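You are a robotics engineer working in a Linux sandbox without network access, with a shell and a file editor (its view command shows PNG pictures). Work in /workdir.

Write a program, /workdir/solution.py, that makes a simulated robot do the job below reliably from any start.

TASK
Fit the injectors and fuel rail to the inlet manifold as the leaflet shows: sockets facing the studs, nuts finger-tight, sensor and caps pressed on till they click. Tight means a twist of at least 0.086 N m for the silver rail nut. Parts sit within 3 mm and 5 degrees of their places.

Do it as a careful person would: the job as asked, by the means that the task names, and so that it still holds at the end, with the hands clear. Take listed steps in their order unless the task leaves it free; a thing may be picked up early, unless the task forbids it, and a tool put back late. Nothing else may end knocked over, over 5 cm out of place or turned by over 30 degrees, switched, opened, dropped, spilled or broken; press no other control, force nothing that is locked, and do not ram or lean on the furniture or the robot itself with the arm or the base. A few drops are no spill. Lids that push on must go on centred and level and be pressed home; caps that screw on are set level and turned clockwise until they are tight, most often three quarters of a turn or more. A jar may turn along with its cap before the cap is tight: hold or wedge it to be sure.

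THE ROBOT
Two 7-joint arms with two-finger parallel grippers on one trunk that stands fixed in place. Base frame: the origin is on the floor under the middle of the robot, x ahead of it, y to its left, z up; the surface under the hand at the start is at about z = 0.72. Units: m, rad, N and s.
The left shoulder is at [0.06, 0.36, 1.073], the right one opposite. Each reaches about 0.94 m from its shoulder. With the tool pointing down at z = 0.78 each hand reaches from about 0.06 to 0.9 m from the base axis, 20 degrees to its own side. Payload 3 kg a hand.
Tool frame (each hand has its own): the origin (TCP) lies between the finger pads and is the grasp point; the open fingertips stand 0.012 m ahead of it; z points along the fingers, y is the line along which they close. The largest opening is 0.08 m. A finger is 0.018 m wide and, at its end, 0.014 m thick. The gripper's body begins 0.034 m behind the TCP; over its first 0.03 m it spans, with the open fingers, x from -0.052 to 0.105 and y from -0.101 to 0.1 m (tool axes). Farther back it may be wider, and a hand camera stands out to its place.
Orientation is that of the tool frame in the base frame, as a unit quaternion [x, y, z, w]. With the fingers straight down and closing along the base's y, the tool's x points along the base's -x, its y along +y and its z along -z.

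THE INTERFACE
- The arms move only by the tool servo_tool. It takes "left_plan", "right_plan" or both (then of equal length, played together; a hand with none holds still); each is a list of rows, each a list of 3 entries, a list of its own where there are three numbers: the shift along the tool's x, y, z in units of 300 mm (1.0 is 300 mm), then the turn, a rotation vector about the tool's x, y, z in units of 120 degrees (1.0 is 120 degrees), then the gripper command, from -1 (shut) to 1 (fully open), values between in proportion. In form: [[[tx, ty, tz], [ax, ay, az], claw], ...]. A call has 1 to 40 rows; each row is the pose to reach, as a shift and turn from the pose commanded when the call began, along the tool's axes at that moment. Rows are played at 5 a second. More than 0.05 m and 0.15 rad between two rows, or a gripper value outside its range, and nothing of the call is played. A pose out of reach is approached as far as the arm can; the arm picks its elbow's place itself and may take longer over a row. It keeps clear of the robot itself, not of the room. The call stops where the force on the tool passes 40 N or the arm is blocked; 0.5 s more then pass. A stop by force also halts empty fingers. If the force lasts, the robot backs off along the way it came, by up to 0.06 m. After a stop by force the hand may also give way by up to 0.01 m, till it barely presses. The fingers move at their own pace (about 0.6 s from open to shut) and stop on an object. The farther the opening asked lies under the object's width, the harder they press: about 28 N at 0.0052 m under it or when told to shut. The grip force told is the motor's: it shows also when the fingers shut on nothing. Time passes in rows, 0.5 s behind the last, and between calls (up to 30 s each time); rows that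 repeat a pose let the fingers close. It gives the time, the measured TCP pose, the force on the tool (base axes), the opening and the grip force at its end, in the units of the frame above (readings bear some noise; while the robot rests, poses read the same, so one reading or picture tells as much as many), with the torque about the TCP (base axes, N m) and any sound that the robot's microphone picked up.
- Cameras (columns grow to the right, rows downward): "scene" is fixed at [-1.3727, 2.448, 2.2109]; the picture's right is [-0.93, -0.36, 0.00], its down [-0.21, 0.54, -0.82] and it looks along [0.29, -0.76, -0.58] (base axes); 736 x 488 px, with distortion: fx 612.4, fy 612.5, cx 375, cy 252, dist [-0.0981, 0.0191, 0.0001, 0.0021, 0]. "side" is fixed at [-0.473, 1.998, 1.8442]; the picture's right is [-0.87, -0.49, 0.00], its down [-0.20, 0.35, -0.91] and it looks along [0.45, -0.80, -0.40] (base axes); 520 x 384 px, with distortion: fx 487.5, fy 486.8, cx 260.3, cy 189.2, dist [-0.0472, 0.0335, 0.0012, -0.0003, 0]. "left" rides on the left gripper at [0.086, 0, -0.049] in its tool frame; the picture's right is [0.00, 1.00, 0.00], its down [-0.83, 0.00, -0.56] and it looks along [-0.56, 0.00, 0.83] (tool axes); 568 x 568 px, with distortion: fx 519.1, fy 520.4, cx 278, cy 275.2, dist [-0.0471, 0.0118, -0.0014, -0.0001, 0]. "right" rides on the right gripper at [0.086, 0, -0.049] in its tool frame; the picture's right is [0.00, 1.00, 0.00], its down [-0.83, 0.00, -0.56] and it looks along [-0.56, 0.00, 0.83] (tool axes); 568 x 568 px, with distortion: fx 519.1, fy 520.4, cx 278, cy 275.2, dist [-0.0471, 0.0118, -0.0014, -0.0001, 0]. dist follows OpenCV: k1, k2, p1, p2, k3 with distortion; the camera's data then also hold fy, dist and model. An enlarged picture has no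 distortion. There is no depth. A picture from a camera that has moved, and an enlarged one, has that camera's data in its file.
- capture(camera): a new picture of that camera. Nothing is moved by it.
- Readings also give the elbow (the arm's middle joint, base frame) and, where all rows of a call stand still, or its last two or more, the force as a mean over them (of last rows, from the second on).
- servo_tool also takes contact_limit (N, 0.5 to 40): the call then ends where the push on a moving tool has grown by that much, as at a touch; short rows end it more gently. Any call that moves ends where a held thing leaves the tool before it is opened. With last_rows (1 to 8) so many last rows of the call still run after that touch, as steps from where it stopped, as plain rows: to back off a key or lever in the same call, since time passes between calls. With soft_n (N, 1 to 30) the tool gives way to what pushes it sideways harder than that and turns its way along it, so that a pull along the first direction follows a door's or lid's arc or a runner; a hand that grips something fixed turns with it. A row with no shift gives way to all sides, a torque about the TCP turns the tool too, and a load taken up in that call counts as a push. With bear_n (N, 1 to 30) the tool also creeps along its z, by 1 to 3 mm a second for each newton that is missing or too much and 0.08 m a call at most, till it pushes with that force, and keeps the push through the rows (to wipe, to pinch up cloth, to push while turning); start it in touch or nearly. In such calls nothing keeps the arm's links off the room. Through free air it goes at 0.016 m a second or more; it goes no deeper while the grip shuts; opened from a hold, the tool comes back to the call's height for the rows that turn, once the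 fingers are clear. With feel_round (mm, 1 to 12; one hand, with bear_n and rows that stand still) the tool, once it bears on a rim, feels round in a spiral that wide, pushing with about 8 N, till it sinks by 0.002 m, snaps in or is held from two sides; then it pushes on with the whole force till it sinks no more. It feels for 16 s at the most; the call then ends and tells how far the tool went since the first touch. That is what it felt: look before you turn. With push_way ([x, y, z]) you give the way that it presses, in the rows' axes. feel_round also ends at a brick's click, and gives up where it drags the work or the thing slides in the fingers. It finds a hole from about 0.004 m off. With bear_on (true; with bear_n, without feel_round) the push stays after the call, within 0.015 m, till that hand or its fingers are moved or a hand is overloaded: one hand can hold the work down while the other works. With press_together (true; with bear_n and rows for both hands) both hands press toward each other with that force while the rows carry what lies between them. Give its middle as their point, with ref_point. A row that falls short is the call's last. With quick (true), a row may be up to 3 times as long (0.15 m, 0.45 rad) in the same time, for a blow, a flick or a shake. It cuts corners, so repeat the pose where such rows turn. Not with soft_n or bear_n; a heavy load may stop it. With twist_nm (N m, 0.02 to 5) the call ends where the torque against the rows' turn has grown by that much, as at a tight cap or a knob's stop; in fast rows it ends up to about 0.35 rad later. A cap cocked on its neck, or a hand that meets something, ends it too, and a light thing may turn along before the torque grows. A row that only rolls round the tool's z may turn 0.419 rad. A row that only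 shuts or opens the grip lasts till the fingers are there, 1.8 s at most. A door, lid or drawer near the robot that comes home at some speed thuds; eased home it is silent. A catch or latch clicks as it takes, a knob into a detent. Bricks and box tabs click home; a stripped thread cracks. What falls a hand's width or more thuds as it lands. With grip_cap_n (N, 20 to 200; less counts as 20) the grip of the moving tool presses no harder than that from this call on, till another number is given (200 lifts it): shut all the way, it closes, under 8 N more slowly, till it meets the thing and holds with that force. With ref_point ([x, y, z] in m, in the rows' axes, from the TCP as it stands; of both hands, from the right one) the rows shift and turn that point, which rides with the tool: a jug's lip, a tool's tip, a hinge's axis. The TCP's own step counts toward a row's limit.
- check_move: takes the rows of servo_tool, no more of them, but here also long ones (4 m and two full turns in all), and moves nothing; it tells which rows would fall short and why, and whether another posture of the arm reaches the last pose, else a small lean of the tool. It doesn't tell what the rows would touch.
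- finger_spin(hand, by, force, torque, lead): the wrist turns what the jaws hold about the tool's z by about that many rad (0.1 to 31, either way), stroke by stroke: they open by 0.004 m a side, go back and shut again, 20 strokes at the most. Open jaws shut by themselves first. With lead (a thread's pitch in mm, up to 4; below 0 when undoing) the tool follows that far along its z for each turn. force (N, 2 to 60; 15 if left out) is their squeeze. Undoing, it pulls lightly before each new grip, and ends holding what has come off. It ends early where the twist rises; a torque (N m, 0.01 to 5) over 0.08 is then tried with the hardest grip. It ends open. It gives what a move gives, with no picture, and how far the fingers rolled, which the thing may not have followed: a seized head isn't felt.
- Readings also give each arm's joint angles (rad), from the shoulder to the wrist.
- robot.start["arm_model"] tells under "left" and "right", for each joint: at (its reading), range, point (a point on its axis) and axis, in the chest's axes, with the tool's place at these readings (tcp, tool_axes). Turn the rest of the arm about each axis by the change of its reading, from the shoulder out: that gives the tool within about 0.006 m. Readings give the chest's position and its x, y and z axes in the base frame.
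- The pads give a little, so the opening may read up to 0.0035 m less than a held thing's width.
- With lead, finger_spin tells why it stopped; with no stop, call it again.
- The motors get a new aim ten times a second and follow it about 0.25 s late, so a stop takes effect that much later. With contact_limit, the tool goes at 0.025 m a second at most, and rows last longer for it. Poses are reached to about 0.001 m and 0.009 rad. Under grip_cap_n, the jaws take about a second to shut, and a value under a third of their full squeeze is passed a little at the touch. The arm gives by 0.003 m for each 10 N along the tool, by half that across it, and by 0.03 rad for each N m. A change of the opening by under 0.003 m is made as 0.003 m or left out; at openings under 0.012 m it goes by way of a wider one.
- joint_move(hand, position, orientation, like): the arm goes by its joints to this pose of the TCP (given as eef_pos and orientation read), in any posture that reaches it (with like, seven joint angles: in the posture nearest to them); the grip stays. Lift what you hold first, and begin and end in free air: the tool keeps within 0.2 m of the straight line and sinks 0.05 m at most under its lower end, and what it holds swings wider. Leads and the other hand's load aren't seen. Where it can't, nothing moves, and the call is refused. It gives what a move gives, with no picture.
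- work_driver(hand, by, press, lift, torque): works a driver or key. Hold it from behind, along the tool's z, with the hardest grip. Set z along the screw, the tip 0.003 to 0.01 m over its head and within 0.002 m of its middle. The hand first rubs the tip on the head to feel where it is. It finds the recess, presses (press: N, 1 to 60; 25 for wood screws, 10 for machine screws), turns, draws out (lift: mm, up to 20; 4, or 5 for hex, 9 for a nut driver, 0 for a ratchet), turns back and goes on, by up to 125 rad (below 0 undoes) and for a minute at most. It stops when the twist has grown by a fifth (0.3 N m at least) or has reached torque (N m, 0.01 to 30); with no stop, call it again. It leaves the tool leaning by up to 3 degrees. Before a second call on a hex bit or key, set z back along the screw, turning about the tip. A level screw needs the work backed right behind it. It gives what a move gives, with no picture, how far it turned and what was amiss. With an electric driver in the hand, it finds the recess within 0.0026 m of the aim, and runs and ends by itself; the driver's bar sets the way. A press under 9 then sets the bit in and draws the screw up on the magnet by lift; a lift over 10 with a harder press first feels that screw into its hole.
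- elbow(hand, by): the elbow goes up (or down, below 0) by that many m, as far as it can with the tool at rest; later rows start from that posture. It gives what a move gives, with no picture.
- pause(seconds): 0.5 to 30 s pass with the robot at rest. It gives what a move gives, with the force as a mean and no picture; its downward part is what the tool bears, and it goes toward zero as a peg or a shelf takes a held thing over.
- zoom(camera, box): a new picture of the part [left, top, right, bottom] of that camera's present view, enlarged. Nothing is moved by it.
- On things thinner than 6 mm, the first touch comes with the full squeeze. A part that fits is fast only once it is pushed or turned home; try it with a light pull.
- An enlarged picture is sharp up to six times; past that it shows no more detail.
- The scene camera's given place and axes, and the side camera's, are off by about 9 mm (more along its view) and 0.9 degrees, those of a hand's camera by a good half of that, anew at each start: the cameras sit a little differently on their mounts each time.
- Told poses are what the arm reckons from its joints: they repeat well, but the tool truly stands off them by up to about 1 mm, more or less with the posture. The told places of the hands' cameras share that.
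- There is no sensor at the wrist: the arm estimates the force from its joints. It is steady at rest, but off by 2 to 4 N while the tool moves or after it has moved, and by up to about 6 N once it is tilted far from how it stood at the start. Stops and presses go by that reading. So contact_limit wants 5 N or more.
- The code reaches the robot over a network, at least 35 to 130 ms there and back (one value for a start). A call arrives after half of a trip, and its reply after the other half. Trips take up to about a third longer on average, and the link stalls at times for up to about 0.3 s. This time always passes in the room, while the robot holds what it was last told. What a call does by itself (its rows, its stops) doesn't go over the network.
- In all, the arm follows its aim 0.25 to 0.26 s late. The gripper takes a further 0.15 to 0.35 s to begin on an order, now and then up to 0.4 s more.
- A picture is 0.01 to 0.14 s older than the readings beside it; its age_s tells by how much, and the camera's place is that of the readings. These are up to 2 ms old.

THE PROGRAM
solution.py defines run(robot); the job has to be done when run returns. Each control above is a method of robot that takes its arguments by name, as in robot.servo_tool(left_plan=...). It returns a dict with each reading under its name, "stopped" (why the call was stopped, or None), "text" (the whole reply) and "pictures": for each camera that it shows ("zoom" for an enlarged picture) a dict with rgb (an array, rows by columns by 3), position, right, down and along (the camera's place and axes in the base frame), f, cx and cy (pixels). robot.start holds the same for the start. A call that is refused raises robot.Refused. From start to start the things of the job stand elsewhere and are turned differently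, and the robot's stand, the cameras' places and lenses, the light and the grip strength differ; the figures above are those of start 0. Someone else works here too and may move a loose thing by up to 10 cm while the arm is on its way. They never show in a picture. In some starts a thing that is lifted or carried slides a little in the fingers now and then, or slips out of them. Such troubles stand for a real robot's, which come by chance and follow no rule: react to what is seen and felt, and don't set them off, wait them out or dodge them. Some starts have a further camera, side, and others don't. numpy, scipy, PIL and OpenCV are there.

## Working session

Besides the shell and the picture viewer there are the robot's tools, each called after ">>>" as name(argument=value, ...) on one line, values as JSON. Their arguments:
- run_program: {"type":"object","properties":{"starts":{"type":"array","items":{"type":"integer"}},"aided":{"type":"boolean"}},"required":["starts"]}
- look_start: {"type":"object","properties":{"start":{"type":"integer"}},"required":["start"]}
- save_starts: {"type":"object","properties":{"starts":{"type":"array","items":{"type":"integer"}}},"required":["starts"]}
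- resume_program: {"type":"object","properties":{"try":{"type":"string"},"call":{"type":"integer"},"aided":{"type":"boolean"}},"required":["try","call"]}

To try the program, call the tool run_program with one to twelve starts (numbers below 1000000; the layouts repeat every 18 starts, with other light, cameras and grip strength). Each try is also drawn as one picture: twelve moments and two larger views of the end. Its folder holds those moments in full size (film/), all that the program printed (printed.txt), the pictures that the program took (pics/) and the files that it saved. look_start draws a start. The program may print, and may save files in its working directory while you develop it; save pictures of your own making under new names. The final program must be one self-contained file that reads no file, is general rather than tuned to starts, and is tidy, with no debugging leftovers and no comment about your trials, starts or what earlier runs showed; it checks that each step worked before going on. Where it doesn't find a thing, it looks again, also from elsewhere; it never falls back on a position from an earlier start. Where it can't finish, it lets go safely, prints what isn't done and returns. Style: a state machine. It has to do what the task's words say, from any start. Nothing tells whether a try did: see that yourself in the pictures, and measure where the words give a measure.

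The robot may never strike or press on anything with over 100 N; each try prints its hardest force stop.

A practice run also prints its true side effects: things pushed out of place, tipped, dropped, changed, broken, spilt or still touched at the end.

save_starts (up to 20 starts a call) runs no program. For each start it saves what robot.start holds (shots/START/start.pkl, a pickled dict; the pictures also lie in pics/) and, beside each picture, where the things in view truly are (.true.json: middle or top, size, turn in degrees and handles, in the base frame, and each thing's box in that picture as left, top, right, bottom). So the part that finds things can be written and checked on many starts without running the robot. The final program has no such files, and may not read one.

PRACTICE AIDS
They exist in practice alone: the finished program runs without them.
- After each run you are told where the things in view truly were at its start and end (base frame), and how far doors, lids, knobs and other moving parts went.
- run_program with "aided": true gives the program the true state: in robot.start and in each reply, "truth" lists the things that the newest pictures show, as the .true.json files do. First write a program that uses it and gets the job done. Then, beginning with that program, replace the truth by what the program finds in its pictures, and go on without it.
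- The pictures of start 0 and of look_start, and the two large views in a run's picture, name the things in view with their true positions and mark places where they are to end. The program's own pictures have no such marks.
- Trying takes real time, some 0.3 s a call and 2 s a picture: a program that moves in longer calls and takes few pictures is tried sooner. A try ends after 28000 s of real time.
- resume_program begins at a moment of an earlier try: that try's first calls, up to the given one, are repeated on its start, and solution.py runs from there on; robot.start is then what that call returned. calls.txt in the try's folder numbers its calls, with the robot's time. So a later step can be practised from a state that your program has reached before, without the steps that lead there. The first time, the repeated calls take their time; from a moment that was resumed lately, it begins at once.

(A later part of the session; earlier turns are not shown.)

```bash
cd /workdir && cat src/d_bench.py
```

```text
# ---------------------------------------------------------------------------------------------
# What is where on the bench
# ---------------------------------------------------------------------------------------------

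BENCH_HEIGHT = 0.72
LEVEL, FREE = (0, 1, 5), range(6)


@dataclass(eq=False)
class Part:
    kind: Kind
    pose: np.ndarray
    views: list = field(default_factory=list)
    trust: float = 1.0      # how well it fits its pictures
    merit: float = 0.0      # how much of them it explains
    sharp: float = 0.0      # the share of its edges that they show
    fitted: bool = False
    standing: bool = False  # in a hole or on a peg
    inspected: bool = False
    clicked: bool = False
    hopeless: bool = False  # no grip reaches it

    @property
    def point(self):
        return apply(self.pose, self.kind.key)

    @property
    def solids(self):
        return self.kind.shape.placed(self.pose)


def blobs(mask):
    """The middles and areas of the connected pieces of a mask."""
    mask = cv2.morphologyEx(mask.astype(np.uint8), cv2.MORPH_OPEN, np.ones((3, 3)))
    _, _, stats, middles = cv2.connectedComponentsWithStats(mask)
    return list(zip(middles[1:], stats[1:, cv2.CC_STAT_AREA]))


def pixels_of(mask, step=4):
    return np.argwhere(mask[::step, ::step])[:, ::-1] * float(step)


def is_reversed(cap, T, views):
    """Whether the end of a cap that faces a camera has a hole where it should be plain, or the other way round."""
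    facings = [unit(view.eye - apply(T, cap.key)) @ T[:3, 2] for view in views]
    facing, view = max(zip(facings, views), key=lambda entry: abs(entry[0]))
    end = spread_out(spins(12), np.outer((1, 2.5, 4, 5), EX) * MM) + 2 * cap.key * (facing > 0)
    brightness = cv2.remap(view.tones[..., 2], view.project(apply(T, end))[0].astype(np.float32), None, cv2.INTER_LINEAR)
    return abs(facing) > 0.45 and (brightness.std() < 0.2) != (facing > 0)


class Bench:
    """The bench top with the manifold, its holders, the leaflet and the parts."""

    def __init__(self):
        self.height = BENCH_HEIGHT
        self.outline = self.manifold = self.leaflet = None
        self.parts = []
        self.refuted = []       # parts that a closer look has not borne out

    @property
    def fixture(self):
        if self.manifold is None:
            return []
        return [solid for shape in (MANIFOLD, RACK, BLOCK) for solid in shape.placed(self.manifold)]

    @property
    def card(self):
        return [] if self.leaflet is None else LEAFLET.placed(self.leaflet)

    def solids(self, without=None):
        return self.fixture + self.card + [solid for part in self.parts if part is not without for solid in part.solids]

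    def loose(self, kind):
        return [part for part in self.parts if part.kind is kind and not part.fitted]

    def missing(self, kind):
        return kind.count - sum(part.kind is kind for part in self.parts)

    def ground(self, view, pixels):
        rays = view.rays(pixels)
        return view.eye + rays * ((self.height - view.eye[2]) / np.minimum(rays[..., 2:], -1e-3))

    def inset(self, points):
        """How far points lie inside the edge of the bench top."""
        sides = unit(np.roll(self.outline, -1, 0) - self.outline)
        to = points[..., None, :2] - self.outline
        return (sides[:, 0] * to[..., 1] - sides[:, 1] * to[..., 0]).min(-1)

    def hazard(self, points):
        """How badly a part would fare that fell from points: it may bounce off the bench or between the runners."""
        height = np.maximum(points[:, 2] - self.height, 0)
        to_pits = norm(np.maximum(np.abs(apply(inverse(self.manifold), points)[:, :2]) - (0.055, 0.07), 0))
        to_edge = np.maximum(self.inset(points), 0)
        return height + np.exp(-(to_pits / (0.01 + 0.25 * height)) ** 2) + np.exp(-(to_edge / (0.05 + 0.5 * height)) ** 2)

    def top_mask(self, view):
        """The pixels whose rays end well within the bench top."""
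        points = self.ground(view, np.stack(np.meshgrid(*(np.arange(0, n, 8.0) + 4 for n in view.size)), -1))
        return cv2.resize((self.inset(points) >= 0.02).astype(np.uint8), tuple(view.size), interpolation=cv2.INTER_NEAREST) > 0

    def find_outline(self, views):
        points = []
        for view in views:
            plain = (np.abs(view.tones[..., :2]) < 0.05).all(-1).astype(np.uint8)
            plain = cv2.morphologyEx(cv2.medianBlur(plain, 5), cv2.MORPH_OPEN, np.ones((31, 31)))
            points.append(self.ground(view, pixels_of(plain))[:, :2])
        points = np.vstack(points)
        self.outline = cv2.convexHull(points[norm(points) < 1.6].astype(np.float32))[:, 0].astype(float)

    def find_large(self, shape, colour, views, starts):
        """Place a large thing that stands on the bench where most of its colour is seen."""
        masks = [self.top_mask(view) & ~silhouette(view, self.fixture + view.fingers, 8) for view in views]
        seen = [self.ground(view, pixels_of(cv2.medianBlur(((likeness(view.tones, colour) > 0) & mask).astype(np.uint8), 15)))
                for view, mask in zip(views, masks)]
        if sum(map(len, seen)) < 300:
            return None
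        middle = np.median(np.vstack(seen), 0)
        best = np.argsort([-(norm(points - middle) < shape.radius).sum() for points in seen])[:3]
        patches = [Patch(views[k], shape, middle, 0.08, mask=masks[k]) for k in best]
        poses = [pose(None, middle) @ spin @ shift(-x) for spin in spins(18) for x in starts]
        poses.sort(key=lambda T: -sum(patch.score(T) for patch in patches))
        _, T = max((climb(patches, T, shape.middle, LEVEL, 32 * MM, 1 * MM) for T in poses[:6]), key=lambda found: found[0])
        return T if quality(patches, T) > 0.4 else None

    def patches(self, kind, point, views, part=None, slack=8 * MM):
        known = self.solids(part)
        ahead = [(view, point + unit(view.eye - point) * 12 * MM) for view in views]
        near = sorted((view for view, front in ahead if view.shows(front, known)), key=lambda view: norm(view.eye - point))
        slack += norm(kind.key - kind.shape.middle)
        return [Patch(view, kind.shape, point, slack, known) for view in near[:3]]

    def in_sight(self, part, camera):
        eye = camera[:3, 3]
        return not hidden(self.solids(part), eye, (part.point + unit(eye - part.point) * 12 * MM)[None])[0]

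    def leans(self, kind, T):
        """Whether a part may rest on the manifold or a holder and not just on the bench."""
        return distance(self.fixture, apply(T, kind.shape.skin)).min() < 1.5 * MM

    def explain(self, kind, view, pixel, views):
        """The part of a kind that best explains a blob."""
        options = []
        for point in self.seeds(kind, view, pixel, views):
            patches = self.patches(kind, point, views)
            raised = point[2] > self.height + 20 * MM or distance(self.fixture, point[None])[0] < 12 * MM
            found = []
            for rest in kind.rests if patches else ():
                height = apply(rest, kind.key)[2]
                x, y, z = (point if raised else view.on_level(pixel, self.height + height)) - height * EZ
                upright = kind.symmetry > 1 and abs(rest[2, 2]) > 0.99
                poses = [shift(x, y, z) @ spin @ rest for spin in spins(1 if upright else 18)]
                if raised and not upright:
                    poses += [T @ shift(*kind.key) @ turn(tip * np.cross(rest[2, :3], EZ)) @ shift(*-kind.key)
                              for T in poses for tip in (-0.6, 0.6)]
                poses.sort(key=lambda T: -sum(patch.score(T) for patch in patches))
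                found += [climb(patches, T, kind.key, FREE if raised else LEVEL, kind.shape.radius / 5, 0.4 * MM)
                          for T in poses[:2]]
            found.sort(key=lambda entry: -entry[0])
            options += [self.judge(kind, T, patches, raised) for score, T in found[:4] if score > max(0.8 * found[0][0], 0)]
        return max((part for part in options if not self.is_decoy(part)), key=lambda part: part.merit, default=None)

    def judge(self, kind, T, patches, raised, part=None):
        """Fit a part's edges, and weigh how well it then explains the pictures."""
        views, blockers = [patch.view for patch in patches], self.solids(part)
        free = raised or self.leans(kind, T)
        spread = (2, 2, 3, 6, 6, 6) if free else (2, 2, 0.3, 0, 0, 6)
        if not free and kind is NUT:
            spread = (2, 2, 0.3, 0, 0, 30) if abs(T[2, 2]) > 0.9 else (2, 2, 1, 10, 10, 10)
        T, found = fit_edges(kind.shape, T, views, spread, 1.5 * MM, blockers=blockers)
        shown = max(patch.best_score(T)[1] for patch in patches)
        spill = np.mean([patch.spill(T, kind.colour) for patch in patches])
        trust = (quality(patches, T) - spill) * min(1.0, shown / 0.6) * min(1.0, found / 0.5) ** 2
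        area = sum(patch.score(T) for patch in patches) / sum(patch.weight * patch.best_score(T)[1] + 1e-6 for patch in patches)
        usual = any(angle(T[2, :3], up) < 12 * DEG for up in kind.ups[:kind.usual])
        merit = max(area, 0) * (found + 0.3) * (1 - spill) * (1.12 if usual else 1) * (0.95 if raised else 1)
        return Part(kind, T, views, trust, merit, found)

    def refit(self, part, views):
        """The part as new views show it, together with its old ones; None if they show that it isn't there."""
        kind = part.kind
        fresh = self.patches(kind, part.point, views, part)
        if not fresh:
            return part
        raised = part.standing or part.fitted or self.leans(kind, part.pose)
        patches = self.patches(kind, part.point, views + part.views, part) if raised else fresh
        starts = part.pose, climb(patches, part.pose, kind.key, FREE if raised else LEVEL, 2 * MM)[1]
        seen = max((self.judge(kind, T, patches, raised, part) for T in starts), key=lambda seen: seen.sharp)
        if not raised and (kind.symmetry > 1 or seen.sharp < 0.4):
            rival = max((self.judge(kind, T, fresh, False, part) for T in self.rivals(part, fresh)), key=lambda rival: rival.sharp)
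            seen = rival if rival.sharp > seen.sharp + 0.04 else seen
        if kind in CAPS and is_reversed(kind, seen.pose, [patch.view for patch in fresh]):
            seen.pose = kind.reversed(seen.pose)
        faintest, palest = (0.25, -0.3) if kind is NUT else (0.3, -0.05)        # a nut mirrors the bench
        return seen if seen.sharp > faintest and quality(fresh, seen.pose) > palest else None

    def rivals(self, part, patches):
        """For each way to rest on the bench, the poses near a part whose edges the pictures bear out best."""
        kind, views, known = part.kind, [patch.view for patch in patches], self.solids(part)
        for rest in kind.rests:
            upright = kind.symmetry > 1 and abs(rest[2, 2]) > 0.99
            turns = spins(ROUND // kind.symmetry, 2 * math.pi / kind.symmetry) if upright else spins(ROUND)
            yield from match_edges(kind.shape, shift(*part.point[:2], self.height) @ turns @ rest, views, known, 16 * MM)[:2]

    def in_hand(self, part, view, width):
        """The pose of a held part of some width; it may have slid, swung or been squashed between the pads."""
        shape, known, across = part.kind.shape, self.solids(part), view.tool[:3, 1]
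        down = unit(np.cross(across, np.cross(-EZ, across)))
        frame = pose(np.column_stack([np.cross(across, down), across, down]), view.tool[:3, 3])
        squash = min(view.opening / width, 1) if part.kind is SEAL else 1
        guess = view.tool @ np.diag([1, squash, 1, 1]) @ inverse(view.tool) @ part.pose
        patches = [Patch(view, shape, apply(guess, shape.middle), 15 * MM, known)]
        small = shape.radius < 0.02
        slid = max((climb(patches, moved(guess, by * down), apply(inverse(guess), frame[:3, 3]), (2,) if small else (2, 4),
                          2 * MM, outer=frame) for by in (0, 5 * MM, 10 * MM)), key=lambda found: found[0])[1]
        spread = (0.15, 0.3, 1.5, 0.3, 0.3, 0.3) if part.kind is SEAL else (1, 0.3, 1.5, 0.7, 4, 3 if part.kind is INJECTOR else 0.7)
        fits = [fit_edges(shape, T, [view], spread, 1.5 * MM, frame, known) for T in (guess, slid)]
        merits = [2 * found + quality(patches, T) - 0.1 * k - 0.3 * angle(T[:3, 2], guess[:3, 2]) for k, (T, found) in enumerate(fits)]
        return fits[np.argmax(merits)][0] @ inverse(guess) @ part.pose

    def near_seat(self, part, home, views):
        """The pose of a part that should sit at home, but may stand proud or turned; None if it isn't there."""
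        shape, known = part.kind.shape, self.solids(part)
        patches = [Patch(view, shape, apply(home, shape.middle), 15 * MM, known) for view in views]
        proud = max((climb(patches, moved(home, by * EZ), part.kind.key, (2, 3, 4, 5), 2 * MM) for by in (0, 6 * MM, 12 * MM)),
                    key=lambda found: found[0])[1]
        spread = (0.7, 0.7, 2, 2, 2, 30 if part.kind is NUT else 5)
        starts = [home @ spin for spin in spins(3 if part.kind is NUT else 1, math.pi / 3)]
        fits = [fit_edges(shape, T, views, spread, 1.5 * MM, blockers=known) for T in (proud, *starts)]
        sunk = [apply(home, shape.middle)[2] - apply(T, shape.middle)[2] > 3 * MM for T, _ in fits]
        merits = [found + quality(patches, T) - 0.1 * (k == 0) - 0.3 * sunk[k] for k, (T, found) in enumerate(fits)]
        return fits[np.argmax(merits)][0] if max(merits) > 0.45 else None

    def drift(self, view, shape):
        """By how much a close view shows the fixture off its known place, as the arm's own errors make it."""
        blockers = [solid for part in self.parts for solid in part.solids]
        T, found = fit_edges(shape, self.manifold, [view], (0.8, 0.8, 0.6, 0, 0, 0), 1.2 * MM, blockers=blockers)
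        return (T[:3, 3] - self.manifold[:3, 3]) * (found > 0.35)

    def seeds(self, kind, view, pixel, views):
        """Where along a blob's ray a part may be: on the bench, or on the fixture if other views agree."""
        low = view.on_level(pixel, self.height + apply(kind.rests[0], kind.key)[2])
        points = low + unit(view.eye - low) * np.arange(4, 170, 2)[:, None] * MM
        room = distance(self.fixture, points)
        if room.min() < 0:
            points, room = points[np.flatnonzero(room < 0)[-1]:], room[np.flatnonzero(room < 0)[-1]:]
        if not ((room > 3 * MM) & (room < 18 * MM)).any():
            return [low]
        points = points[(room > 3 * MM) & (room < 18 * MM)]
        votes = -points[:, 2]
        for other in views:
            pixels = other.project(points)[0][:, None] + list(itertools.product((-4, 0, 4), repeat=2))
            tones = cv2.remap(other.tones, pixels.astype(np.float32), None, cv2.INTER_LINEAR)
            votes = votes + (likeness(tones, kind.colour).mean(1) + 1) * other.frames(points)
        return [low, points[votes.argmax()]]

    def scan(self, views, fresh=None):
        """Add the parts that the views, or the fresh ones among them, show and that aren't known yet."""
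        fresh = fresh or views
        tops = [self.top_mask(view) & ~silhouette(view, self.card + view.fingers, 5) for view in fresh]
        for colour in (BLUE, YELLOW, GREEN, RED, BLACK, METAL):
            kinds = [kind for kind in KINDS if kind.colour == colour and (self.missing(kind) or self.loose(kind))]
            wanted = any(self.missing(kind) for kind in kinds)
            found = []
            for view, top in zip(fresh, tops) if kinds else ():
                skip = [solid for solid in self.fixture
                        if not wanted or colour in (BLACK, METAL) or solid.colour == colour]
                skip += [solid for part in self.parts for solid in part.solids]
                for pixel, area in blobs((likeness(view.tones, colour) > 0) & top & ~silhouette(view, skip, 3)):
                    found.append((area * (view.project(self.ground(view, pixel))[1] / view.f / MM) ** 2, pixel, view))
            for area, pixel, view in sorted(found, key=lambda blob: -blob[0]):
                column, row = pixel.round().astype(int)
                if silhouette(view, [solid for part in self.parts for solid in part.solids], 4)[row, column]:
                    continue
                options = [self.explain(kind, view, pixel, views) for kind in kinds
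                           if 0.1 < area / (math.pi * kind.shape.radius * min(kind.shape.radius, 12 * MM) / MM ** 2) < 2]
                if options := [part for part in options if part and part.trust > 0.2]:
                    self.add(max(options, key=lambda part: part.merit), views)

    def is_decoy(self, part):
        return sum(other.kind is part.kind and norm(other.point - part.point) < 0.01
                   and angle(other.pose[2, :3], part.pose[2, :3]) < 15 * DEG for other in self.refuted) > 1

    def forget(self, part):
        self.parts.remove(part)
        self.refuted.append(Part(part.kind, part.pose))

    def add(self, part, views):
        """Enter a part; if there are too many of its kind, drop the one that is least sure."""
        self.parts.append(part)
        if self.missing(part.kind) < 0:
            def sureness(other):
                unseen = not any(view in other.views for view in views)
                return other.trust - (0.4 if unseen and norm(other.point - part.point) < 0.12 else 0)
            self.parts.remove(min(self.loose(part.kind), key=sureness))
```

```bash
cd /workdir && cat src/e_motion.py
```

```text
# ---------------------------------------------------------------------------------------------
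# Reach, room and moves
# ---------------------------------------------------------------------------------------------

DOWN = pose(np.diag([-1.0, 1.0, -1.0]))
WIDE = 0.08
AMPLE = 0.018           # room enough for a fast move
QUARTERS = np.array([0.25, 0.5, 0.75])
LIFTS = [(0.03, 0), (0.08, 0), (0.14, 0), (0.2, 0), (0.2, 0.1), (0.32, 0.05)]       # up, and in toward the robot


class Trouble(Exception):
    """A step did not go as planned."""


class Chain:
    """The kinematics of one arm. Every method takes many postures or poses at once."""

    EASY = np.array([0, 0.2, 0, 1.9, 0, 1.2, 0])
    ELBOW_OUT = np.array([-1.1, 0.9, 1.2, 2.1, -1, 1.2, 0])

    def __init__(self, model, chest):
        self.zero = np.array(model['at'])
        self.low, self.high = np.array(model['range']).T
        self.points = apply(chest, model['point'])
        self.axes = unit(model['axis']) @ chest[:3, :3].T
        self.home = chest @ pose(Rotation.from_matrix(np.array(model['tool_axes']).T).as_matrix(), model['tcp'])

    def forward(self, q):
        """The tool's pose, the Jacobian and the joints' places."""
        R, p = np.tile(np.eye(3), (len(q), 1, 1)), np.zeros((len(q), 3))
        points, axes = [], []
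        for point, axis, by in zip(self.points, self.axes, (q - self.zero).T[:, :, None, None]):
            points.append(R @ point + p)
            axes.append(R @ axis)
            K = np.cross(np.eye(3), axis)
            R = R @ (np.eye(3) + np.sin(by) * K + (1 - np.cos(by)) * (K @ K))
            p = points[-1] - R @ point
        T = np.tile(np.eye(4), (len(q), 1, 1))
        T[:, :3, :3], T[:, :3, 3] = R @ self.home[:3, :3], R @ self.home[:3, 3] + p
        points, axes = np.stack(points, 1), np.stack(axes, 1)
        return T, np.concatenate([np.cross(axes, T[:, None, :3, 3] - points), axes], 2).transpose(0, 2, 1), points

    def strains(self, q):
        """For each joint, how ill at ease it is."""
        margin = np.minimum(q - self.low, self.high - q)
        cost = (np.maximum(0.5 - margin, 0) / 0.4) ** 2 + (0.03, 0.03, 0.06, 0.03, 0.06, 0.03, 0.03) * (q - self.EASY) ** 2
        cost[:, 2] += (np.maximum(np.abs(q[:, 2]) - 1.6, 0) / 0.5) ** 2
        cost[:, 3] += (np.maximum(0.95 - q[:, 3], 0) / 0.4) ** 2
        cost[:, 5] += (np.maximum(0.6 - q[:, 5], 0) / 0.6) ** 2 + (np.maximum(q[:, 5] - 2.2, 0) / 0.4) ** 2
        return cost

    def strain(self, q):
        return self.strains(q).sum(1)

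    def pursue(self, q, goals, steps, ease=0.0):
        """Move the joints as little as will reach the goals; give the postures and which have arrived."""
        for k in range(steps + 1):
            T, J, _ = self.forward(q)
            miss = np.hstack([goals[:, :3, 3] - T[:, :3, 3], rotation_vector(goals[:, :3, :3] @ T[:, :3, :3].transpose(0, 2, 1))])
            if k == steps:
                return q, (norm(miss[:, :3]) < 2 * MM) & (norm(miss[:, 3:]) < 0.01)
            relief = -(self.strains(q + 1e-3) - self.strains(q - 1e-3)) / 2e-3 * ease if ease and k < steps - 3 else 0 * q
            relief = relief / np.maximum(norm(relief) / 0.25, 1)[:, None]
            pull = np.linalg.solve(J @ J.transpose(0, 2, 1) + 2e-4 * np.eye(6), miss[..., None] - J @ relief[..., None])
            by = (J.transpose(0, 2, 1) @ pull)[..., 0] + relief
            q = np.clip(q + by / np.maximum(np.abs(by).max(1, keepdims=True) / 0.5, 1), self.low + 0.06, self.high - 0.06)
            q[:, 3] = np.clip(q[:, 3], 0.52, 2.86)

    def solve(self, goals):
        """The easiest postures for tool poses, and their strain; it is infinite out of reach."""
        best, least = np.tile(self.EASY, (len(goals), 1)), np.full(len(goals), np.inf)
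        wrist = goals[:, :3, 3] - 0.2 * goals[:, :3, 2] - self.points[0]
        for start, toll in ((self.EASY, 0), (self.ELBOW_OUT, 0.6)):
            todo = np.flatnonzero((least > 0.5 + toll) & (norm(wrist) < 0.82))
            if not len(todo):
                break
            q = np.tile(start, (len(todo), 1))
            q[:, 0] += np.arctan2(wrist[todo, 1], wrist[todo, 0]) * np.sign(self.axes[0, 2])
            T, J, _ = self.forward(q)
            roll = (rotation_vector(goals[todo, :3, :3] @ T[:, :3, :3].transpose(0, 2, 1)) * J[:, 3:, 6]).sum(1)
            middle = (self.low[6] + self.high[6]) / 2
            q[:, 6] = (roll - middle + math.pi) % (2 * math.pi) + middle - math.pi
            q, arrived = self.pursue(q, goals[todo], 18, ease=0.6)
            strain = np.where(arrived, self.strain(q) + toll, np.inf)
            better = strain < least[todo]
            best[todo[better]], least[todo[better]] = q[better], strain[better]
        return best, least

    def follow(self, q, path):
        """The postures along a path of poses, or None if the arm can't follow it smoothly."""
        postures = [q[None]]
        for T in path:
            q, arrived = self.pursue(postures[-1], T[None], 3)
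            if not arrived[0] or np.abs(q - postures[-1]).max() > 0.8:
                return None
            postures.append(q)
        return np.vstack(postures)


class Field:
    """The distance to a shape, looked up in a grid."""

    def __init__(self, shape, step, limit):
        self.step, self.low = step, shape.corners.min(0) - limit - step
        axes = [np.arange(low, high, step) for low, high in zip(self.low, shape.corners.max(0) + limit + 2 * step)]
        grid = np.stack(np.meshgrid(*axes, indexing='ij'), -1)
        self.values = distance(shape.solids, grid.reshape(-1, 3), limit).reshape(grid.shape[:3]).astype(np.float32)

    def least(self, poses, points):
        """For each pose of the shape, its distance to the nearest of the points."""
        result, top = [], np.array(self.values.shape) - 1
        for some in np.array_split(poses, len(poses) // 100 + 1):
            local = (points[None] - some[:, None, :3, 3]).astype(np.float32) @ some[:, :3, :3].astype(np.float32)
            index = np.clip((local - self.low) / self.step + 0.5, 0, top).astype(np.intp)
            result.append(self.values[index[..., 0], index[..., 1], index[..., 2]].min(1))
        return np.concatenate(result)


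HAND_FIELD = Field(HAND, 2 * MM, 0.03)
HAND_POINTS = np.vstack([HAND.corners[(HAND.corners[:, 2] > -0.11) | (np.abs(HAND.corners[:, :2]).max(1) > 0.03)],
                         np.array([(x, y, z) for x, z in ((16, -34), (-16, -34), (20, -38), (-20, -38)) for y in range(-80, 81, 10)]) * MM])
FINGER_POINTS = FINGER.skin[(FINGER.skin[:, 1] > 12 * MM) | (FINGER.skin[:, 2] > 5 * MM) | (np.abs(FINGER.skin[:, 0]) > 8 * MM)][::2]
FINGER_POINTS = np.vstack([FINGER_POINTS, FINGER.corners])


def finger_points(opening):
    """Points on both fingers in the tool frame, for one opening or for each of many."""
    left = FINGER_POINTS + np.multiply.outer(opening, EY / 2)[..., None, :]
    return np.concatenate([left, left * (-1, -1, 1)], -2)


class Room:
    """How much room the hand has among the things on the bench; the leaflet counts as closer than it is."""

    def __init__(self, bench, without=None):
        self.height, self.solids = bench.height, bench.solids(without)
        things = [(shape, bench.manifold) for shape in (MANIFOLD, RACK, BLOCK) if bench.manifold is not None]
        things += [(part.kind.shape, part.pose) for part in bench.parts if part is not without]
        if bench.leaflet is not None:
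            things.append((LEAFLET, bench.leaflet @ shift(-8 * MM)))
            self.solids = self.solids + LEAFLET.placed(things[-1][1])
        points = np.vstack([apply(T, shape.skin) for shape, T in things] + [np.zeros((1, 3))])
        self.points = points[np.unique((points / (5 * MM)).round(), axis=0, return_index=True)[1]]

    def around(self, poses, points, floor=1):
        """The room round points that ride with each pose; the room over the bench top counts floor times."""
        at = spread_out(poses, points)
        room = distance(self.solids, at.reshape(-1, 3)).reshape(at.shape[:2])
        return np.minimum(room, (at[..., 2] - self.height) * floor).min(1)

    def fingers(self, tools, opening, floor=1):
        return self.around(tools, finger_points(opening), floor)

    def body(self, tools):
        corners = spread_out(tools, HAND.corners)
        low, high = corners.min((0, 1)) - 0.03, corners.max((0, 1)) + 0.03
        near = self.points[((self.points > low) & (self.points < high)).all(1)]
        room = self.around(tools, HAND_POINTS)
        return np.minimum(room, HAND_FIELD.least(tools, near)) if len(near) else room

    def hand(self, tools, opening, load=None):
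        """The room round the whole hand and the points that it carries."""
        room = np.minimum(self.fingers(tools, opening), self.body(tools))
        return room if load is None else np.minimum(room, self.around(tools, load))

    def links(self, joints):
        """The room round the wrist and the forearm, given the joints' places."""
        at = joints[:, None, 5] + np.array([0, 0.25, 0.5])[:, None] * (joints[:, None, 3] - joints[:, None, 5])
        room = np.minimum(distance(self.solids, at.reshape(-1, 3), 0.12).reshape(at.shape[:2]), at[..., 2] - self.height)
        return room.min(1) - 0.085


def divided(way, step=0.04, arc=0.13):
    """Evenly spaced poses along a way, without its first."""
    path = []
    for A, B in zip(way, way[1:]):
        length, swept = gap(A, B)
        count = max(1, math.ceil(length / step), math.ceil(swept / arc))
        path += [between(A, B, (k + 1) / count) for k in range(count)]
    return path


def evenly(way):
    """Poses along a way, about one row of the arm apart."""
    fine = [way[0]] + divided(way, 0.005, 0.016)
    gone = np.cumsum([0] + [max(length / 0.04, swept / 0.125) for length, swept in map(gap, fine, fine[1:])])
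    marks = np.linspace(0, gone[-1], math.ceil(gone[-1] + 1e-6) + 1)[1:]
    return [fine[min(k, len(fine) - 1)] for k in np.searchsorted(gone, marks)]


def bowed(A, B, turning, bow):
    """A way between two poses that is turned as given at its quarters, and whose middle lies off the line by a vector."""
    return [A, *(pose(R, A[:3, 3] + share * (B[:3, 3] - A[:3, 3]) + math.sin(math.pi * share) * bow)
                 for R, share in zip(turning, QUARTERS)), B]


def at_height(T, z):
    return moved(T, max(z - T[2, 3], 0) * EZ)


class Arm:
    """One arm with its gripper and camera."""

    def __init__(self, link, name):
        self.link, self.name = link, name
        start = link.robot.start
        self.chain = Chain(link.model[name], pose(np.array(start['chest axes']).T, start['chest position']))
        self.side = np.sign(self.chain.points[0, 1])
        self.aim = self.opening
        self.camera = None

    @property
    def tool(self):
        reading = self.link.reading
        return pose(Rotation.from_quat(reading[self.name + '_orientation']).as_matrix(), reading[self.name + '_eef_pos'])

    @property
    def joints(self):
        return np.array(self.link.reading[self.name + '_joint angles'])

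    @property
    def opening(self):
        return self.link.reading[self.name + '_gripper_width']

    @property
    def force(self):
        return np.array(self.link.reading[self.name + '_wrist_force'])

    def play(self, path, opening=None, **options):
        """Take the tool through poses that lie close together; give why it stopped, if it did."""
        self.aim = self.aim if opening is None else opening
        for first in range(0, len(path), 40):
            steps = [inverse(self.tool) @ T for T in path[first:first + 40]]
            rows = [[(T[:3, 3] / 0.3).tolist(), (rotation_vector(T) / (120 * DEG)).tolist(),
                     float(np.clip(2 * self.aim / WIDE - 1, -1, 1))] for T in steps]
            if stopped := self.link.call('servo_tool', **{self.name + '_plan': rows}, **options)['stopped']:
                return stopped
        return None

    def go(self, *way, opening=None, step=0.04, rest=0, **options):
        path = divided([self.tool, *way], step)
        return self.play(path + path[-1:] * rest, opening, **options)

    def creep(self, T, limit=8, step=5 * MM):
        """Go slowly toward a pose till something is touched; give how much of the way is left."""
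        self.go(T, step=step, contact_limit=limit)
        return gap(self.tool, T)[0]

    def push(self, force, **options):
        """Bear straight down."""
        self.play([self.tool] * 6, bear_n=force, push_way=(-self.tool[2, :3]).tolist(), **options)

    def grip(self, opening, **options):
        return self.play([self.tool], opening, **options)

    def look(self, point=None, radius=None):
        """A picture of all that the camera sees, or of what lies within a radius of a point."""
        size = self.link.picture_size
        box = [0, 0, size, size]
        if point is not None:
            x, y, z = apply(inverse(self.tool @ self.camera.mount), point)
            half = np.clip(self.link.focus * radius / z, size / 12, size / 2)
            u, v = np.clip(size / 2 + self.link.focus * np.array([x, y]) / z, half, size - half)
            box = [float(edge) for edge in (u - half, v - half, u + half, v + half)]
        picture = self.link.call('zoom', camera=self.name, box=box)['pictures']['zoom']
        told = pose(Rotation.from_matrix(np.column_stack([picture[k] for k in ('right', 'down', 'along')])).as_matrix(),
                    picture['position'])
        if self.camera is None:
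            self.told_mount = inverse(self.tool) @ told
            self.camera = Camera(self.told_mount)
        return View(picture, self.camera, pose(told @ inverse(self.told_mount), self.tool[:3, 3]), self.opening)

    def berth(self, path, room, load, opening):
        """The least room that the hand, and the points it carries, have along a path, but for its tight ends."""
        tools = np.array(divided([self.tool, *path], 0.012, 0.08))
        clear = room.hand(tools, opening, load)
        leaving = 0.25 * norm(tools[:, :3, 3] - self.tool[:3, 3]) + min(clear[0], 4 * MM)
        arriving = 0.25 * norm(tools[:, :3, 3] - tools[-1, :3, 3]) + np.clip(clear[-1], 1 * MM, 4 * MM)
        return clear[clear < np.minimum(leaving, arriving) - 2 * MM].min(initial=AMPLE)

    def turning(self, goal, posture):
        """How the tool is turned after one, two and three quarters of the way to a pose."""
        if gap(self.tool, goal)[1] < 1.2:
            return [between(self.tool, goal, share) for share in QUARTERS]
        return self.chain.forward(self.joints + QUARTERS[:, None] * (posture - self.joints))[0]

    def ways(self, goal, posture, bench):
        """Paths to a pose, from low and direct ones to high ones that keep near the robot."""
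        start, turning = self.tool, self.turning(goal, posture)
        for rise, pull, level, back in [(0, 0, False, 0)] + [(*lift, level, back) for back in (0, 0.06)
                                                             for lift in LIFTS for level in (False, True)]:
            first, last = start @ shift(z=-back), goal @ shift(z=-back)
            top = max(first[2, 3], last[2, 3], bench.height + rise + 0.08)
            A, B = (at_height(T, top if level else min(T[2, 3] + rise, top)) for T in (first, last))
            yield evenly([start, first, *bowed(A, B, turning, -pull * EX), last, goal])

    def low_ways(self, goal, posture, bench, room, load, opening):
        """Straight and bowed paths to a pose that keep a load just clear of the things below."""
        start, turning = self.tool, self.turning(goal, posture)
        ladder = min(start[2, 3], goal[2, 3]) + np.arange(0, 0.25, 0.02)
        aside = np.cross(EZ, goal[:3, 3] - start[:3, 3])
        for bow in (0, 0.2, -0.2, 0.4, -0.4, 0.65, -0.65):
            tools = np.array([start, *divided(bowed(start, goal, turning, bow * aside), 0.025)])
            rungs = np.repeat(tools, len(ladder), 0)
            rungs[:, 2, 3] = np.tile(ladder, len(tools))
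            tight = room.hand(rungs, opening, load).reshape(len(tools), -1) < 1.4 * AMPLE
            least = np.where(tight, ladder + 0.02, ladder[0]).max(1)
            least[[0, -1]] = np.maximum(least[[0, -1]], (start[2, 3], goal[2, 3]))
            apart = np.abs(np.subtract.outer(*[np.arange(len(tools))] * 2))
            tools[:, 2, 3] = (least - 0.025 * np.maximum(apart - 1, 0)).max(1)
            yield evenly([start, *tools, goal])

    def best_way(self, goal, posture, bench, room, load, opening):
        """The path to a pose that has most room and leaves the arm most at ease, with its cost."""
        options, paths = [], self.ways(goal, posture, bench)
        if load is not None:
            paths = sorted([*paths, *self.low_ways(goal, posture, bench, room, load, opening)],
                           key=lambda path: bench.hazard(np.array(path)[:, :3, 3]).sum())
        for path in paths:
            berth = self.berth(path, room, load, opening)
            postures = self.chain.follow(self.joints, path) if berth > 3 * MM else None
            if postures is not None and room.links(self.chain.forward(postures)[2]).min() > 0:
                strain = self.chain.strain(postures[-1:])[0]
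                options.append((strain + 3 * (1 - berth / AMPLE) ** 2, strain, berth, path))
                if sum(option[2] == AMPLE for option in options) > 3 * (strain > self.chain.strain(posture[None])[0] + 0.5):
                    break
        return min(options, key=lambda option: option[0], default=(np.inf, np.inf, 0, None))[1:]

    def travel(self, goal, bench, part=None, opening=None):
        """Go to a pose through free air, holding a part or not."""
        room = Room(bench, part)
        load = None if part is None else apply(inverse(self.tool) @ part.pose, part.kind.shape.skin[::3])
        width = max(self.opening, opening or 0)
        (posture,), (strain,) = self.chain.solve(goal[None])
        if not np.isfinite(strain):
            raise Trouble('a pose is out of reach')
        for leeway in (0.8, np.inf):
            reached, berth, path = self.best_way(goal, posture, bench, room, load, width)
            if reached - strain < leeway:
                path = path if berth > 8 * MM else divided([self.tool, *path], 0.02, 0.07)
                if stopped := self.play(path + path[-1:], opening):
                    raise Trouble(stopped)
                if gap(self.tool, goal)[0] < 0.012 and gap(self.tool, goal)[1] < 0.05:
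                    return
            if leeway < np.inf:
                self.change_posture(goal, posture, bench, room, load)
        raise Trouble('there is no free way')

    def change_posture(self, goal, posture, bench, room, load):
        """Rise, and go by the joints to a place above a pose, in the posture that suits it."""
        def aloft(T):
            return pose(T, (np.clip(T[0, 3], 0.42, 0.62), T[1, 3], max(T[2, 3], bench.height + 0.28)))
        ups = [[self.tool @ shift(z=-back), at_height(self.tool @ shift(z=-back), bench.height + 0.2), aloft(self.tool)]
               for back in (0, 0.04, 0.1)]
        up = next((way for way in ups if self.berth(way, room, load, self.opening) > 4 * MM), None)
        if up is None:
            return
        if stopped := self.go(*up):
            raise Trouble(stopped)
        way, like = divided([goal, aloft(goal)]), posture[None]
        for T in way:
            like, _ = self.chain.pursue(like, T[None], 3)
        likes = np.vstack([like, self.chain.solve(aloft(goal)[None])[0]])
        downs = [self.chain.follow(q, [*way[::-1], goal]) for q in likes]
        like = likes[np.argmin([np.inf if down is None else self.chain.strain(down).max() for down in downs])]
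        if not self.take_posture(like):
            postures = np.linspace(self.joints, like, 13)
            tools, _, joints = self.chain.forward(postures)
            if (room.links(joints).min() > 0.02 and tools[:, 2, 3].min() > bench.height + 0.18
                    and self.berth(list(tools[1:]), room, load, self.opening) == AMPLE):
                all(self.take_posture(q) for q in postures[3::3])

    def take_posture(self, q):
        """Go to a posture by the joints; give whether the robot has found a way."""
        T = self.chain.forward(q[None])[0][0]
        try:
            reply = self.link.call('joint_move', hand=self.name, position=T[:3, 3].tolist(), like=q.tolist(),
                                   orientation=Rotation.from_matrix(T[:3, :3]).as_quat().tolist())
        except Trouble:
            return False
        if reply['stopped']:
            raise Trouble(reply['stopped'])
        return True

    def viewpoint(self, point, distances, slant, heading, bench):
        """The tool pose from which to see a point, as near to a wished slant and heading as is easy."""
        options = list(itertools.product(distances, slant + np.array([0, -15, 15, 30]) * DEG, heading + np.arange(-5, 7) * 20 * DEG))
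        tools = np.array([shift(*point) @ turn(h * EZ) @ turn(-s * EY) @ pose(np.column_stack([EY, EX, -EZ])) @ shift(z=-d)
                          @ inverse(self.camera.mount) for d, s, h in options])
        postures, cost = self.chain.solve(tools)
        room = Room(bench)
        clear = np.minimum(room.hand(tools, WIDE), room.links(self.chain.forward(postures)[2]))
        cost += [4 * abs(d - distances[0]) + 2.5 * abs(s - slant) + 1.5 * abs(h - heading) for d, s, h in options]
        cost[clear < 0.025] = np.inf
        for k in np.argsort(cost)[:np.isfinite(cost).sum()]:
            eye = (tools[k] @ self.camera.mount)[:3, 3]
            if not hidden(room.solids, eye, (point + unit(eye - point) * 0.03)[None])[0]:
                return tools[k]
        return None


class Link:
    """The robot, with the newest of its readings."""

    def __init__(self, robot):
        self.robot, self.reading = robot, dict(robot.start)
        self.model = robot.start['arm_model']
        picture = robot.start['pictures']['left']
        self.picture_size, self.focus = min(picture['rgb'].shape[:2]), picture['f']
        self.clicks = 0

    def call(self, control, **arguments):
        try:
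            reply = getattr(self.robot, control)(**arguments)
        except self.robot.Refused as refusal:
            raise Trouble(f'{control} was refused: {refusal}') from None
        self.reading.update(reply)
        self.clicks += any(sound in str(reply.get('heard')) for sound in ('snap', 'click'))
        return reply
```

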